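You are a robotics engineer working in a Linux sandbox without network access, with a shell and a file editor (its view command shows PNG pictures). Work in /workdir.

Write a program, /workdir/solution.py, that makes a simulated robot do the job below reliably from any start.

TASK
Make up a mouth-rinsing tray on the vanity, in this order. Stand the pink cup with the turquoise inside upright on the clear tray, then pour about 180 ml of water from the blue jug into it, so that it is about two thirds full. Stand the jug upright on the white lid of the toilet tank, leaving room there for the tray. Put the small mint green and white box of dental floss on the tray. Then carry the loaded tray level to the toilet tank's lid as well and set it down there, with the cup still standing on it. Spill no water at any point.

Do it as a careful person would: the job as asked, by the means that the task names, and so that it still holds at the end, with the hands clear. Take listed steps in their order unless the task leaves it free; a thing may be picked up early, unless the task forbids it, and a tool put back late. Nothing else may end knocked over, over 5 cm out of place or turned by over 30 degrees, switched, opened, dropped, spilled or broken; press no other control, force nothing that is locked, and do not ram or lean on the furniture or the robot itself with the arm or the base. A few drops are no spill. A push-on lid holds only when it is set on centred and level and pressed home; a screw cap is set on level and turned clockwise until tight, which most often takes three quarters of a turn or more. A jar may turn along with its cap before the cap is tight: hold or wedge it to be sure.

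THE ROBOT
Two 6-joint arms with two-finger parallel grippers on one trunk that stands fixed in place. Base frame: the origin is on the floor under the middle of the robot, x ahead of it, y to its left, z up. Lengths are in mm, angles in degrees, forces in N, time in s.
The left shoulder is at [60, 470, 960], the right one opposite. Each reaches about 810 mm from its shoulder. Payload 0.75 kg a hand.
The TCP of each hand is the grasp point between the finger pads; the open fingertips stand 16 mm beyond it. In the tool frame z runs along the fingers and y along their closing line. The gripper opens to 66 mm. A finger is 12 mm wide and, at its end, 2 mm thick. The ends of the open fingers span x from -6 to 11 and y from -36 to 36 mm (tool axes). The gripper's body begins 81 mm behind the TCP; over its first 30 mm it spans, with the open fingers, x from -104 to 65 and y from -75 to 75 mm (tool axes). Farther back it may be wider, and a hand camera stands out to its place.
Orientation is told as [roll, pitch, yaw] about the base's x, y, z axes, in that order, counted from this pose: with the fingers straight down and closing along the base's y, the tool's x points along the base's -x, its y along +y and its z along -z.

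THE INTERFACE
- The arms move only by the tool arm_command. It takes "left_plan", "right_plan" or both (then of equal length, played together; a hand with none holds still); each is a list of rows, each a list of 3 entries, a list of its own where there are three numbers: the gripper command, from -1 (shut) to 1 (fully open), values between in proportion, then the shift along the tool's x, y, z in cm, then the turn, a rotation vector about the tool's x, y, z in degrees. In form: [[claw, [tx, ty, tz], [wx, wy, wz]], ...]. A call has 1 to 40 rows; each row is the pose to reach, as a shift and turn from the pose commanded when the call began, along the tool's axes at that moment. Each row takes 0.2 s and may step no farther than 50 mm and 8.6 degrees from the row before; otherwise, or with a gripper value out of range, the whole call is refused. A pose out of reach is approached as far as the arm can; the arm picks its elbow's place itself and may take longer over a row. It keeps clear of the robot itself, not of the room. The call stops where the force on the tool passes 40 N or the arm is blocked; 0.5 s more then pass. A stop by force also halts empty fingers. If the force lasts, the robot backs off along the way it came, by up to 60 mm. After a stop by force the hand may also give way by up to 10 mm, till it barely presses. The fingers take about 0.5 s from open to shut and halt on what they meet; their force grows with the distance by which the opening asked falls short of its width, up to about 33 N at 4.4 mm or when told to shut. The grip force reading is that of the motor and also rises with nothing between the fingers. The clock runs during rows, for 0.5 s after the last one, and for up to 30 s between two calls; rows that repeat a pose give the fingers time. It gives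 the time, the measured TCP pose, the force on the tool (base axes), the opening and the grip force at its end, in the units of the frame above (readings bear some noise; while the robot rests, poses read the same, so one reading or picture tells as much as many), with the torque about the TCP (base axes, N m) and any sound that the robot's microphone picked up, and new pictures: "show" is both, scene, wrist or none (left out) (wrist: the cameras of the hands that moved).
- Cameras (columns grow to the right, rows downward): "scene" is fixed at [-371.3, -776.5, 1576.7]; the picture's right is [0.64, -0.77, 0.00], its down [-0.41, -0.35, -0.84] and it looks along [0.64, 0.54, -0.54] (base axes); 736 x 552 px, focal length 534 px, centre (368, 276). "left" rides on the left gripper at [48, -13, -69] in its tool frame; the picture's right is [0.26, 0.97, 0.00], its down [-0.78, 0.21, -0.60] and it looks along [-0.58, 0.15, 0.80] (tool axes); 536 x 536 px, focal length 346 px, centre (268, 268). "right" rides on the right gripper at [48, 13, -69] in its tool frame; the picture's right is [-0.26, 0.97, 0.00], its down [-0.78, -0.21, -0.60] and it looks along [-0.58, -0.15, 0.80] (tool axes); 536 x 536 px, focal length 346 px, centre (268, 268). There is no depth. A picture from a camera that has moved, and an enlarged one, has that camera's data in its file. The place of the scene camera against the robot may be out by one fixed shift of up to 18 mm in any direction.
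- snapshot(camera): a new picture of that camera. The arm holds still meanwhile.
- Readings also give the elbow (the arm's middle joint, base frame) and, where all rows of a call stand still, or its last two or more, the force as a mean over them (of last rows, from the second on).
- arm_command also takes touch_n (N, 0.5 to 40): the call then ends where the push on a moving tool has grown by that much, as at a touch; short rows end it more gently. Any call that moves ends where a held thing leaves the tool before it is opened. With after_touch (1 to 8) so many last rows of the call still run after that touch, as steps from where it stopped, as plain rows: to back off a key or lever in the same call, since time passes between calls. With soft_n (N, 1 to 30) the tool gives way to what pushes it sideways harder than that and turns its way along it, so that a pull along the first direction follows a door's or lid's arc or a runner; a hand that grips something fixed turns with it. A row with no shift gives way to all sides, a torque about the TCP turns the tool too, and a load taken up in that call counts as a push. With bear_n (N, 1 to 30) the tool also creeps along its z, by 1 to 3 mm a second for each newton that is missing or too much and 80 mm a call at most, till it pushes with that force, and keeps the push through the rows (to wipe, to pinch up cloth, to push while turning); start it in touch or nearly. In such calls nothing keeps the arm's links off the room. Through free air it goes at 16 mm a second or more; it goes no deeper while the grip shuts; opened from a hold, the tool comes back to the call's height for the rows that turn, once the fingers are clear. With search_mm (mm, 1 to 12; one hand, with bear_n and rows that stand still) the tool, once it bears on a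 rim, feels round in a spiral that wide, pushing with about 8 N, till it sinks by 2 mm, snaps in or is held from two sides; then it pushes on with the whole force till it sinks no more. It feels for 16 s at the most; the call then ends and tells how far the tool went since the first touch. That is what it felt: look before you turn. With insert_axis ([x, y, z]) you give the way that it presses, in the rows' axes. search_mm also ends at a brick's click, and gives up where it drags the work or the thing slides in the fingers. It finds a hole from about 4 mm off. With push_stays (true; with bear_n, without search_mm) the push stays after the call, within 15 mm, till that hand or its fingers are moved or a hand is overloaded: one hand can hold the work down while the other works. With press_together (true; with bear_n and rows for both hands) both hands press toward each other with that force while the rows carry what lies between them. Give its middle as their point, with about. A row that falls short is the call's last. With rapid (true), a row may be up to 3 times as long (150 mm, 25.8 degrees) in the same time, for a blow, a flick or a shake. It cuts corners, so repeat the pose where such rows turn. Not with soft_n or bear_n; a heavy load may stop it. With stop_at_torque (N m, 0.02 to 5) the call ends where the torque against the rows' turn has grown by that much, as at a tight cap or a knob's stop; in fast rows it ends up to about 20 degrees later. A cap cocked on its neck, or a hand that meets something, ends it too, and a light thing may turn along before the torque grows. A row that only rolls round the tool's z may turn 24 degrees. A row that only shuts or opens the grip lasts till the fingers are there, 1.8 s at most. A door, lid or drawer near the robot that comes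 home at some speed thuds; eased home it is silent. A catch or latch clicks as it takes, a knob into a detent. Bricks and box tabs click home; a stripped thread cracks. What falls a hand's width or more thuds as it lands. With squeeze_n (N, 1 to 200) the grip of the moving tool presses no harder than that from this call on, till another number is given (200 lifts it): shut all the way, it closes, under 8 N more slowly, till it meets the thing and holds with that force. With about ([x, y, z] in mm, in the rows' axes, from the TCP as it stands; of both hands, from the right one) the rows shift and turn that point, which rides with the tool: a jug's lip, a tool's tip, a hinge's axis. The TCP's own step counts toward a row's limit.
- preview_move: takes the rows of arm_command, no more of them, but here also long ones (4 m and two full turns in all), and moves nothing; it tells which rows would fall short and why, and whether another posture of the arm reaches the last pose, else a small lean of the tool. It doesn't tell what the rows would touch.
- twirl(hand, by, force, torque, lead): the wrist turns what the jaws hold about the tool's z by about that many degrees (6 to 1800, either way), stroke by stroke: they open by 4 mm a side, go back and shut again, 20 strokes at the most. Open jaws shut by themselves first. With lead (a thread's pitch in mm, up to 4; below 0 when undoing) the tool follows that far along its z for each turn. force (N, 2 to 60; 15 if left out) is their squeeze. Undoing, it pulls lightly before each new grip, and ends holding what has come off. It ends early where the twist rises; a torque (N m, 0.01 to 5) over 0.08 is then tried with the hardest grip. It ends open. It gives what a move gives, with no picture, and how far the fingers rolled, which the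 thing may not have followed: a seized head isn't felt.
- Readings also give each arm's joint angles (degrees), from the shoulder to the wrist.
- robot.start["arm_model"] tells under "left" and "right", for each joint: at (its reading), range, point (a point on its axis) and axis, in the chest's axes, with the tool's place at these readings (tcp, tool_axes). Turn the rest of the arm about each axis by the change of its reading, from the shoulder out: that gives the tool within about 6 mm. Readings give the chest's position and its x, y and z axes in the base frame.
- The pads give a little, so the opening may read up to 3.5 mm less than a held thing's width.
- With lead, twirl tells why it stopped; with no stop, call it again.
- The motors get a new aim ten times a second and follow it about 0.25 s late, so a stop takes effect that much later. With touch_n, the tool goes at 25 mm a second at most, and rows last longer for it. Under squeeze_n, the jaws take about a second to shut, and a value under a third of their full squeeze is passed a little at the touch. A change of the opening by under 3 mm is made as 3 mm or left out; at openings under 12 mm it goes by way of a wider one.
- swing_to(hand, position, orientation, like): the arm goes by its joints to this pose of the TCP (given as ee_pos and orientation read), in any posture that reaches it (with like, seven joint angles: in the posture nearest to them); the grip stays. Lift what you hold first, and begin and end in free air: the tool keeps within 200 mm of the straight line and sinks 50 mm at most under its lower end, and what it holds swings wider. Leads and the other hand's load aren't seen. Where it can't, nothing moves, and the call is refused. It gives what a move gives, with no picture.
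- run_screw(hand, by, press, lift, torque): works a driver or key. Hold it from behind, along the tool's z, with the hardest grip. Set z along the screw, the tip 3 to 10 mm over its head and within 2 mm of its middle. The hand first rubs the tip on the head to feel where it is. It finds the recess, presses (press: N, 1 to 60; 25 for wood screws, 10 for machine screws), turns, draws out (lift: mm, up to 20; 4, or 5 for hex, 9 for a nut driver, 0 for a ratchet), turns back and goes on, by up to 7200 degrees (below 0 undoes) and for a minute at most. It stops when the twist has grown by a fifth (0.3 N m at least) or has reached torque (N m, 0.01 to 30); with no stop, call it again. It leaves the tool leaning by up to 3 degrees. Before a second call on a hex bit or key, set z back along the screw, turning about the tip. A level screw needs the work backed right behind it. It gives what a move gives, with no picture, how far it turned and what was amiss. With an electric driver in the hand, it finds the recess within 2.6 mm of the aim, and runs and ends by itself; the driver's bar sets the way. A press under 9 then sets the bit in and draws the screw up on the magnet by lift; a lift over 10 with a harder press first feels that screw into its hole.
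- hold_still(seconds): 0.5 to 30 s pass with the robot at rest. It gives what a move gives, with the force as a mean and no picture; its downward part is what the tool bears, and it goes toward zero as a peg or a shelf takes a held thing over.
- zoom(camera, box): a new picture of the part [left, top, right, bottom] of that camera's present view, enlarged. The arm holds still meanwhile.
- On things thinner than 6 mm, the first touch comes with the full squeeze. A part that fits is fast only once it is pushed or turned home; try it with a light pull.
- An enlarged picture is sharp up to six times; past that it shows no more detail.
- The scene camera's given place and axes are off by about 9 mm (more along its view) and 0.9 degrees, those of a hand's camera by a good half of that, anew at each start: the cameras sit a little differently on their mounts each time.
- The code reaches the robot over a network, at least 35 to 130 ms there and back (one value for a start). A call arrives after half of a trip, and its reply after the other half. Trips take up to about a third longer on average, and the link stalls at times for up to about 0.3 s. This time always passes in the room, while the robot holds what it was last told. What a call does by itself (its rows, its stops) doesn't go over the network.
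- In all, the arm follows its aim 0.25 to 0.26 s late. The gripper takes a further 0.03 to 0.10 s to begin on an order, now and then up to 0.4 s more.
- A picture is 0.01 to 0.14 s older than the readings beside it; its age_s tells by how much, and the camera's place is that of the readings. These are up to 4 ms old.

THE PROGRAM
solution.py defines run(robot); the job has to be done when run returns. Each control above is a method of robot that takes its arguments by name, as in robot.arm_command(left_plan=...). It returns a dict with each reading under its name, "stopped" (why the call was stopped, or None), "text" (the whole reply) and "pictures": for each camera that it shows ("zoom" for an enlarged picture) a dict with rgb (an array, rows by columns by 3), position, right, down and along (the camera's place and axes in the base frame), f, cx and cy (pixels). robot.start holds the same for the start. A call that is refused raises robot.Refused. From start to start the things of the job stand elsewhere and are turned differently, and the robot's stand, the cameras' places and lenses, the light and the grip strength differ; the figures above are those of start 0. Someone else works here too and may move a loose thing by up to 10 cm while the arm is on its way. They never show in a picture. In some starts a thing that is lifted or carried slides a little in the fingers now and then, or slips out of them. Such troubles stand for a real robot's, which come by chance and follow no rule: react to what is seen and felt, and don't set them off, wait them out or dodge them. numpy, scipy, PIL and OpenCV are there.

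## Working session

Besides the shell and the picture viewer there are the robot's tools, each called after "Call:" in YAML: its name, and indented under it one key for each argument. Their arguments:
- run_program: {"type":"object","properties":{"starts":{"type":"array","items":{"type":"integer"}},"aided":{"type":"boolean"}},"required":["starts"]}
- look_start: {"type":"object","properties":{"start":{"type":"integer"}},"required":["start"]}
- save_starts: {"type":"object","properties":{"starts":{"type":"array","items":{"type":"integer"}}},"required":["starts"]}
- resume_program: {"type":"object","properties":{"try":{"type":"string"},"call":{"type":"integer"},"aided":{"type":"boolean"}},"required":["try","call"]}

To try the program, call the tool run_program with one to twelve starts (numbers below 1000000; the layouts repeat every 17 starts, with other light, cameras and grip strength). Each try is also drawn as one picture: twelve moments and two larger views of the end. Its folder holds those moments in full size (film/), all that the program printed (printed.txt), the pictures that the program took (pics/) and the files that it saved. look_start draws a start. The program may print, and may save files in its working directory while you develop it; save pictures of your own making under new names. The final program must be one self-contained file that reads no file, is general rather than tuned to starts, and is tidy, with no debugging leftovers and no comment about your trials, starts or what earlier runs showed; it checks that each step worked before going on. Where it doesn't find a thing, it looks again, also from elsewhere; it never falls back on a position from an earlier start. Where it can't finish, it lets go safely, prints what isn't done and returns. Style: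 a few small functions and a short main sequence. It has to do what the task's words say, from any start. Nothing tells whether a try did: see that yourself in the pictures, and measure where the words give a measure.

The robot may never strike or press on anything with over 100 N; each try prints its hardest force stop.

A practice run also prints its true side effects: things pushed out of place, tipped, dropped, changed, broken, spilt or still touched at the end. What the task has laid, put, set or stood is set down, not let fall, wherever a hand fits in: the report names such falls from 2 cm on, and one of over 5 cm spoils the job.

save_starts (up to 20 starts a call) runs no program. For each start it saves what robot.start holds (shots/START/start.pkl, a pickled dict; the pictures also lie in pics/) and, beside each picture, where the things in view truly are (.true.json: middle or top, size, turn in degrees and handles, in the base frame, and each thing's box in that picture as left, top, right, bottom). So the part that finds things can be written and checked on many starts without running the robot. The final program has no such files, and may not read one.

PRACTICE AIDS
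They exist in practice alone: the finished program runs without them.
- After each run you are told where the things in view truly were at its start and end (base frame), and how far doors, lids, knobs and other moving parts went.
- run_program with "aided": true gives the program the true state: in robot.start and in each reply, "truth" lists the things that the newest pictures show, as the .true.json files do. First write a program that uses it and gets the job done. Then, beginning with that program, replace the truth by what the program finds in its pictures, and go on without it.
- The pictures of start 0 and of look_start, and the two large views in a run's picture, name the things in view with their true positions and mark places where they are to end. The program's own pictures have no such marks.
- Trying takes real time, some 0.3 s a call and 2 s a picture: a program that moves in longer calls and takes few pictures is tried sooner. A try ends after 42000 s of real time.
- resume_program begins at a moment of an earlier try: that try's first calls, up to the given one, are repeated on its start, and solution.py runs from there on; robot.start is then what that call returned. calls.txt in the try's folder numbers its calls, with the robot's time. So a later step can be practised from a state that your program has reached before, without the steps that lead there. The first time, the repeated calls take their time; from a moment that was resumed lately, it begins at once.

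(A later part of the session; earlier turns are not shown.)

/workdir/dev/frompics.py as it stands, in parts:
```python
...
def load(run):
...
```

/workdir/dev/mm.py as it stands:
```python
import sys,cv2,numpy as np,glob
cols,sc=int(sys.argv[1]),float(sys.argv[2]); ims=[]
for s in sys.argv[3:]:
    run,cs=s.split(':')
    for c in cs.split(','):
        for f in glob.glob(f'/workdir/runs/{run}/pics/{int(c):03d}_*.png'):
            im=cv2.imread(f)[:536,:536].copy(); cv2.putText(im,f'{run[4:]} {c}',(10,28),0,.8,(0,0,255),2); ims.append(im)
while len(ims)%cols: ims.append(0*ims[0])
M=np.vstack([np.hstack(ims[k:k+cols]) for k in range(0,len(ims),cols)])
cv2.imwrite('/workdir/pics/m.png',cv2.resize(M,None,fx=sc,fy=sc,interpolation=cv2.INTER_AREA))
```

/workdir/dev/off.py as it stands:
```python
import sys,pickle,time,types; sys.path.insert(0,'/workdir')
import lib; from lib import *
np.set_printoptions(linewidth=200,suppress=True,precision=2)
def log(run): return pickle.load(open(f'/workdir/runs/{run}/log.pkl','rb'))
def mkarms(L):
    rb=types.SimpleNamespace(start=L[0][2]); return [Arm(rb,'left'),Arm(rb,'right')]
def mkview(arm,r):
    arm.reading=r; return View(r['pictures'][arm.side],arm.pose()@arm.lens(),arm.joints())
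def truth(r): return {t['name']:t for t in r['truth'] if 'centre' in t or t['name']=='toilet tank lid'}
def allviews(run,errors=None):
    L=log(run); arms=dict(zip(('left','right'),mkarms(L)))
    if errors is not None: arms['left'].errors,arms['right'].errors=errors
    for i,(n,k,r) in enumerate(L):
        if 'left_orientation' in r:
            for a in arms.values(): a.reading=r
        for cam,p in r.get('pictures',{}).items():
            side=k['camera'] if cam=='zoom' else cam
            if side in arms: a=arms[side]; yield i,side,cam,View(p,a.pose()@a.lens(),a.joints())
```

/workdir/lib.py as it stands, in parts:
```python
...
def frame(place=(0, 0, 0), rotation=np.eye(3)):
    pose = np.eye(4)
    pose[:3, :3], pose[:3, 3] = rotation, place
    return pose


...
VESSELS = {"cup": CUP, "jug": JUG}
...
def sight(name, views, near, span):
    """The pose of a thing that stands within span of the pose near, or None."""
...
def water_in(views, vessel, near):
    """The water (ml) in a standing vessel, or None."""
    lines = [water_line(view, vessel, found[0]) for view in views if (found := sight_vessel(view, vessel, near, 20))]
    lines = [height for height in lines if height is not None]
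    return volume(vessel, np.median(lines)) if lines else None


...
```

View /workdir/runs/053_start7033/film.png

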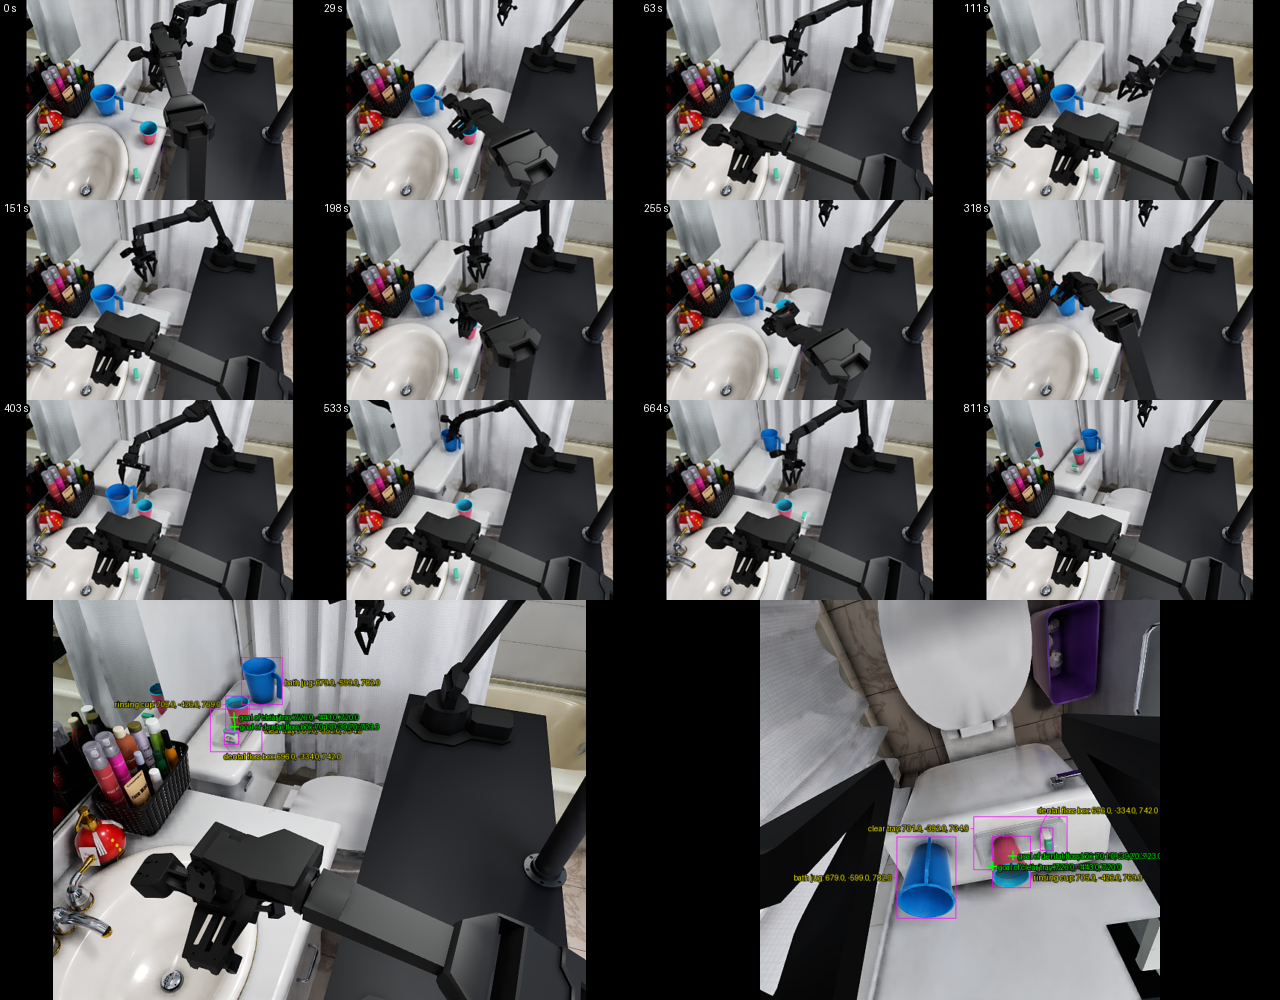

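```bash
cd /workdir; python3 dev/mm.py 4 0.85 053_start7030:164,186 053_start7034:164,183 053_start7039:205,224 053_start7040:170,190 053_start7037:75,78 053_start7039:69,72,80,89 053_start7030:222 053_start7040:225; cd dev; cat > t_sum.py <<'E'
from frompics import *
import io,contextlib
def one(run):
    with contextlib.redirect_stdout(io.StringIO()): room,V=load(run)
    N=sorted(V); a=[];b=[];c=[]
    for n in N[24:]:
        v=V[n]
        if v.side!='right': continue
        for L,name,near,span in ((a,'jug',frame([520,0,780]),90),(b,'jug',frame([670,-630,720]),80),(c,'cup',frame([370,0,784]),70)):
            p=sight(name,[v],near,span)
            if p is not None and (w:=water_in([v],VESSELS[name],p)): L.append(round(w))
    return run,'jug before',a,'after',b,'cup',c
if __name__=='__main__':
    from multiprocessing import Pool
    for r in Pool(2).imap(one,sys.argv[1:]): print(*r)
E
export OMP_NUM_THREADS=1; timeout 250 python3 t_sum.py 053_start70{30,34,39,40,32,41}; timeout 300 python3 audit2.py 053_start70{30,34,39,40,36,38,41} | cut -c1-95
```

```text
053_start7030 jug before [359, 355, 357, 355] after [169, 169, 172] cup [196, 196, 195, 193, 196, 196]
053_start7034 jug before [350, 357, 355, 361, 362, 361, 357] after [183, 176] cup [192, 192, 192, 191, 192, 191, 192]
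053_start7039 jug before [359, 353, 353, 355, 353, 357, 357, 357, 355, 359] after [169, 165, 167] cup [196, 197, 195, 196, 198, 197, 193]
053_start7040 jug before [346, 352, 357, 357, 357, 364, 362] after [181] cup [42, 186, 186, 185, 185, 186, 186, 186]
053_start7032 jug before [350, 355, 359, 355] after [178, 180] cup [192, 192, 191, 191, 191, 191, 190]
053_start7041 jug before [359, 355, 361, 355, 359, 357] after [191, 186] cup [181, 179, 180, 178, 179, 180]
053_start7030
 cup [367.8 -15.4] towards 120
  148 cup shift [-0.  0.] tilt 1 lip err [-0.3 -0.1  5.3] gap 21.7 plan gap 21.2 share 0.95 hb 
  150 cup shift [0.1 0.1] tilt 1 lip err [-0.5  1.3  4.8] gap 21.1 plan gap 21.2 share 0.96 hb 
  152 cup shift [0.3 0.6] tilt 27 lip err [ 6.5 -0.7 13.2] gap 12.2 plan gap 10.6 share 0.95 hb
  154 cup shift [0.3 0.6] tilt 40 lip err [-1.5  1.2 -0.2] gap 7.8 plan gap 6.8 share 0.90 hb 
  156 cup shift [0.  0.2] tilt 47 lip err [-0.8 -0.2 -5.4] gap 3.1 plan gap 6.8 share 0.93 hb 
  158 cup shift [0.1 0.2] tilt 47 lip err [-1.1  0.4 -6.2] gap 2.6 plan gap 6.8 share 0.94 hb 
  164 cup shift [ 1.4 -0.6] tilt 4 lip err [-7.9  1.  12.1] gap 27.2 plan gap 20.5 share 0.95 h
 cup [367.4 -13.7] towards 121
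  168 cup shift [ 0. -0.] tilt 5 lip err [-10.7   1.5  11.1] gap 28.7 plan gap 20.4 share 0.97 
  170 cup shift [0.1 0.1] tilt 4 lip err [-9.9  1.2  9.6] gap 27.8 plan gap 20.4 share 0.97 hb 
  172 cup shift [0.  0.1] tilt 35 lip err [ 3.7 -0.2  9.6] gap 10.3 plan gap 7.0 share 0.96 hb 
  175 cup shift [-0.1 -0. ] tilt 41 lip err [ 5.7 -4.1  3.6] gap 5.4 plan gap 6.8 share 0.93 hb
  177 cup shift [-0.  -0.2] tilt 53 lip err [-1.9 -0.4 -2.8] gap 5.4 plan gap 6.8 share 0.96 hb
  179 cup shift [0.1 0.1] tilt 53 lip err [-1.2 -0.4 -3. ] gap 4.9 plan gap 6.8 share 0.97 hb 
  186 cup shift [ 0.3 -0.3] tilt 1 lip err [-4.3  2.2  8.9] gap 26.4 plan gap 21.1 share 0.98 h
053_start7034
 cup [416.1 -16. ] towards 136
  145 cup shift [ 0. -0.] tilt 1 lip err [-2.7  3.3  2.8] gap 21.6 plan gap 21.1 share 0.95 hb 
  147 cup shift [-0.1  0. ] tilt 1 lip err [-1.8  2.8  2.6] gap 20.9 plan gap 21.2 share 0.95 h
  149 cup shift [-0.2  0.3] tilt 28 lip err [ 4.8 -0.5 18.3] gap 16.3 plan gap 10.4 share 1.00 
  151 cup shift [-0.4  0.6] tilt 39 lip err [1.  0.1 2.4] gap 7.8 plan gap 6.9 share 0.93 hb 
  153 cup shift [-0.2 -0.2] tilt 45 lip err [ 0.3  0.3 -5.9] gap 2.1 plan gap 6.8 share 0.95 hb
  155 cup shift [-0.2 -0.2] tilt 46 lip err [-1.2  0.4 -5.1] gap 3.6 plan gap 6.8 share 0.96 hb
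  164 cup shift [0.2 0. ] tilt 4 lip err [-10.7   3.6  21.6] gap 22.8 plan gap 20.6 share 1.00 
  168 cup shift [-0.2 -0. ] tilt 6 lip err [-12.1  -1.3  10.9] gap 31.5 plan gap 20.1 share 1.0
  170 cup shift [-0.2 -0. ] tilt 6 lip err [-12.9  -1.3   9.3] gap 31.8 plan gap 20.0 share 0.9
  173 cup shift [-0.4  0.4] tilt 31 lip err [11.8 -3.2 11.9] gap 6.3 plan gap 8.8 share 0.98 hb
  175 cup shift [-0.5  0.4] tilt 48 lip err [ 0.4 -0.9  1.8] gap 8.0 plan gap 6.8 share 0.93 hb
  177 cup shift [-0.3  0.2] tilt 54 lip err [-2.5  1.3 -5.2] gap 3.6 plan gap 6.8 share 0.92 hb
  179 cup shift [-0.4  0.2] tilt 54 lip err [-2.3  1.  -5. ] gap 3.7 plan gap 6.8 share 0.91 hb
  183 cup shift [ 0.1 -0.1] tilt 1 lip err [-2.7  2.4  9.2] gap 24.5 plan gap 21.2 share 1.00 h
053_start7039
 cup [362.9 -14.5] towards 135
  185 cup shift [ 0. -0.] tilt 1 lip err [-2.   2.4  6. ] gap 21.0 plan gap 21.2 share 0.98 hb 
  187 cup shift [ 0.7 -0.5] tilt 1 lip err [-1.2  2.1  4.4] gap 20.9 plan gap 21.2 share 0.98 h
  189 cup shift [ 0.3 -0.6] tilt 28 lip err [ 3.7  0.6 14.6] gap 15.1 plan gap 10.2 share 0.99 
  191 cup shift [ 0.1 -0.3] tilt 41 lip err [ 1.  -1.   3.4] gap 8.6 plan gap 6.8 share 0.98 hb
  194 cup shift [ 0.3 -0.6] tilt 46 lip err [-1.9 -0.7 -2.1] gap 6.3 plan gap 6.8 share 0.93 hb
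  196 cup shift [ 0.3 -0.6] tilt 46 lip err [-2.5  0.7 -2.8] gap 6.2 plan gap 6.8 share 0.90 hb
  205 cup shift [ 0.3 -0.7] tilt 4 lip err [-13.2   1.3  11.1] gap 32.4 plan gap 20.6 share 1.0
  209 cup shift [ 0.1 -0.2] tilt 4 lip err [-12.9   0.   12.5] gap 32.0 plan gap 20.4 share 1.0
  212 cup shift [ 0.4 -0.7] tilt 5 lip err [-11.6  -0.5  13.1] gap 30.2 plan gap 20.4 share 1.0
  214 cup shift [ 0.3 -0.2] tilt 30 lip err [12.3 -3.  15.7] gap 8.1 plan gap 9.0 share 0.97 hb
  216 cup shift [ 0.4 -0.3] tilt 48 lip err [-0.  -0.2  2.3] gap 8.6 plan gap 6.8 share 0.95 hb
  218 cup shift [ 0.5 -0.4] tilt 54 lip err [-0.3  0.2 -2.6] gap 4.7 plan gap 6.8 share 0.92 hb
  220 cup shift [ 0.4 -0.2] tilt 54 lip err [-0.9  0.6 -3.1] gap 4.6 plan gap 6.8 share 0.93 hb
  224 cup shift [ 0.4 -0.8] tilt 0 lip err [-4.7  4.4 13.6] gap 26.5 plan gap 21.2 share 1.00 h
053_start7040
 cup [327.7 -35.5] towards -45
  149 cup shift [-0.  0.] tilt 1 lip err [-0.1  0.5  5. ] gap 20.6 plan gap 21.2 share 0.91 hb 
  151 cup shift [ 0.  -0.2] tilt 1 lip err [ 0.3 -1.1  4.5] gap 19.6 plan gap 21.2 share 0.94 h
  154 cup shift [ 0.1 -0.1] tilt 27 lip err [ 2.8  1.9 16. ] gap 17.0 plan gap 10.7 share 0.71 
  156 cup shift [-0.1 -0.3] tilt 41 lip err [2.9 1.8 6.2] gap 9.4 plan gap 6.8 share 0.89 hb 
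  158 cup shift [-0.  -0.3] tilt 46 lip err [ 1.3 -0.5 -3.7] gap 3.1 plan gap 6.8 share 0.94 hb
  160 cup shift [-0.1 -0.2] tilt 46 lip err [ 1.7 -1.7 -4.2] gap 2.5 plan gap 6.8 share 0.95 hb
  170 cup shift [-0.1 -0.4] tilt 5 lip err [-8.9 -3.8 21. ] gap 15.6 plan gap 20.3 share 0.94 h
  174 cup shift [-0.1  0. ] tilt 4 lip err [-9.8 -0.6 21.4] gap 21.5 plan gap 20.5 share 0.92 h
  176 cup shift [-0.1 -0.1] tilt 4 lip err [-9.9 -0.1 20.1] gap 23.3 plan gap 20.6 share 0.91 h
  178 cup shift [-0.1 -0.3] tilt 36 lip err [ 5.2 -9.5  3.7] gap 4.4 plan gap 6.9 share 0.51 hb
  181 cup shift [ 0.  -0.6] tilt 48 lip err [3.5 1.6 6.6] gap 10.0 plan gap 6.8 share 0.92 hb 
  183 cup shift [-0.1 -0.4] tilt 53 lip err [ 1.3 -0.9 -3.6] gap 3.1 plan gap 6.8 share 0.93 hb
  185 cup shift [-0.1 -0.4] tilt 53 lip err [ 0.9 -1.9 -3.9] gap 3.0 plan gap 6.8 share 0.95 hb
  190 cup shift [-0.1 -0.3] tilt 1 lip err [ 0.7 -3.  10.4] gap 19.9 plan gap 21.2 share 0.93 h
053_start7036
 cup [418.8  37. ] towards 135
  186 cup shift [-0.  0.] tilt 0 lip err [-3.1  1.1  7. ] gap 24.6 plan gap 21.3 share 0.87 hb 
  188 cup shift [ 0.3 -0. ] tilt 0 lip err [-2.3  0.8  6.4] gap 24.0 plan gap 21.3 share 0.85 h
  190 cup shift [0.2 0.4] tilt 25 lip err [10.4 -0.5 15.6] gap 10.5 plan gap 11.5 share 0.98 hb
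  192 cup shift [0.1 0.6] tilt 38 lip err [ 3.5 -1.8  3. ] gap 6.4 plan gap 6.9 share 0.98 hb 
  194 cup shift [0.3 0.4] tilt 46 lip err [-0.6  1.1 -3.1] gap 4.8 plan gap 6.8 share 0.93 hb 
  196 cup shift [0.3 0.4] tilt 47 lip err [-1.4  0.9 -2.9] gap 5.4 plan gap 6.8 share 0.91 hb 
  206 cup shift [0.2 0.1] tilt 1 lip err [-9.   1.8 15.3] gap 31.2 plan gap 21.1 share 0.81 hb 
053_start7038
 cup [366.6 -14.3] towards -46
  146 cup shift [-0. -0.] tilt 1 lip err [-2.1 -0.2  1. ] gap 22.2 plan gap 21.1 share 0.98 hb 
  148 cup shift [ 0.  -0.2] tilt 1 lip err [-1.2 -0.4  1.1] gap 21.4 plan gap 21.1 share 0.97 h
  150 cup shift [-0.5 -0.4] tilt 28 lip err [ 2.  -2.6  9.4] gap 13.9 plan gap 10.4 share 0.92 
  152 cup shift [-0.2 -0.4] tilt 41 lip err [ 1.6 -0.3  3.7] gap 8.4 plan gap 6.8 share 0.90 hb
  154 cup shift [-0.1 -0.3] tilt 47 lip err [ 0.3 -0.2 -1. ] gap 5.9 plan gap 6.8 share 0.96 hb
  156 cup shift [-0.3 -0.4] tilt 47 lip err [ 0.9 -1.6 -2.9] gap 4.0 plan gap 6.8 share 0.95 hb
  166 cup shift [-0.1 -0.6] tilt 1 lip err [ 0.3 -4.   6.3] gap 21.5 plan gap 21.1 share 0.98 h
053_start7041
 cup [331.9 -40.1] towards 120
  149 cup shift [-0.  0.] tilt 2 lip err [-0.7  1.4 13.6] gap 22.9 plan gap 20.9 share 0.94 hb 
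  151 cup shift [ 0.1 -0.3] tilt 2 lip err [-0.6  1.2 11.6] gap 22.6 plan gap 21.0 share 0.94 h
  153 cup shift [0.  0.1] tilt 28 lip err [ 3.1 -2.2  7.6] gap 11.7 plan gap 10.0 share 0.95 hb
  155 cup shift [-0.4  0.1] tilt 40 lip err [-1.5  0.1  2. ] gap 9.3 plan gap 6.8 share 0.89 hb
  157 cup shift [-0.5 -0.1] tilt 46 lip err [-2.7 -0.5 -2.5] gap 6.5 plan gap 6.8 share 0.89 hb
  159 cup shift [-0.3 -0.2] tilt 47 lip err [-2.2 -0.5 -2.2] gap 6.5 plan gap 6.8 share 0.90 hb
  167 cup shift [ 0.2 -0.5] tilt 1 lip err [-7.8  1.9 14.1] gap 30.4 plan gap 21.1 share 0.97 h
```

View /workdir/pics/m.png

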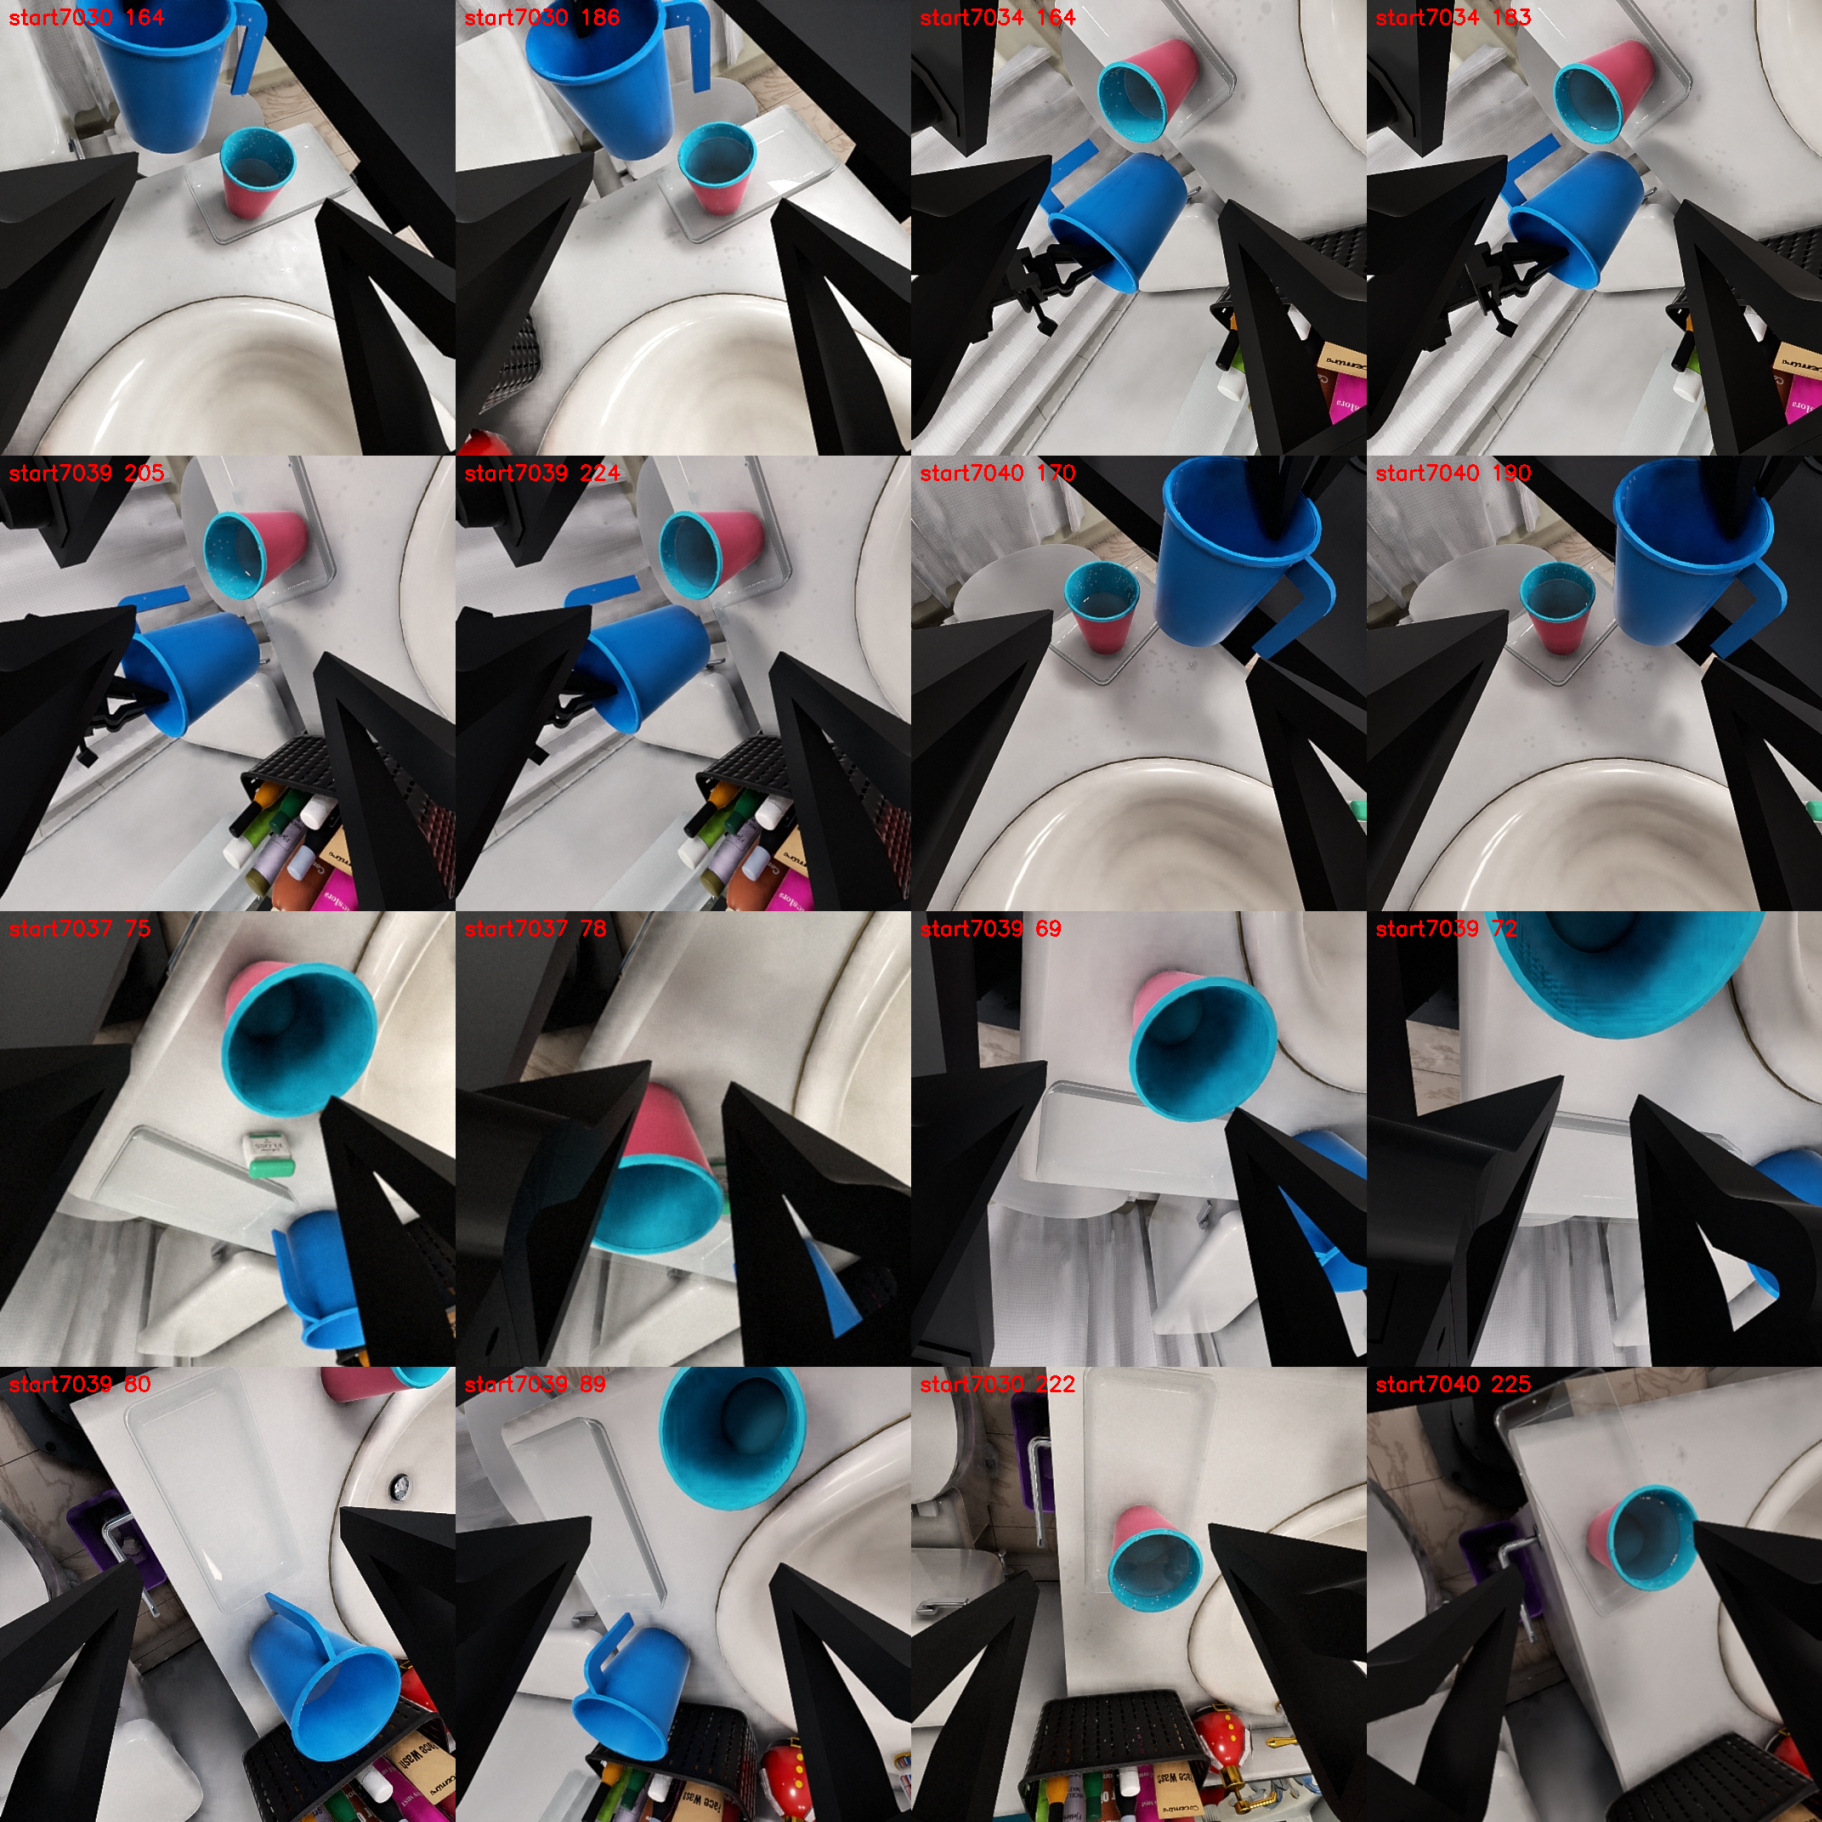

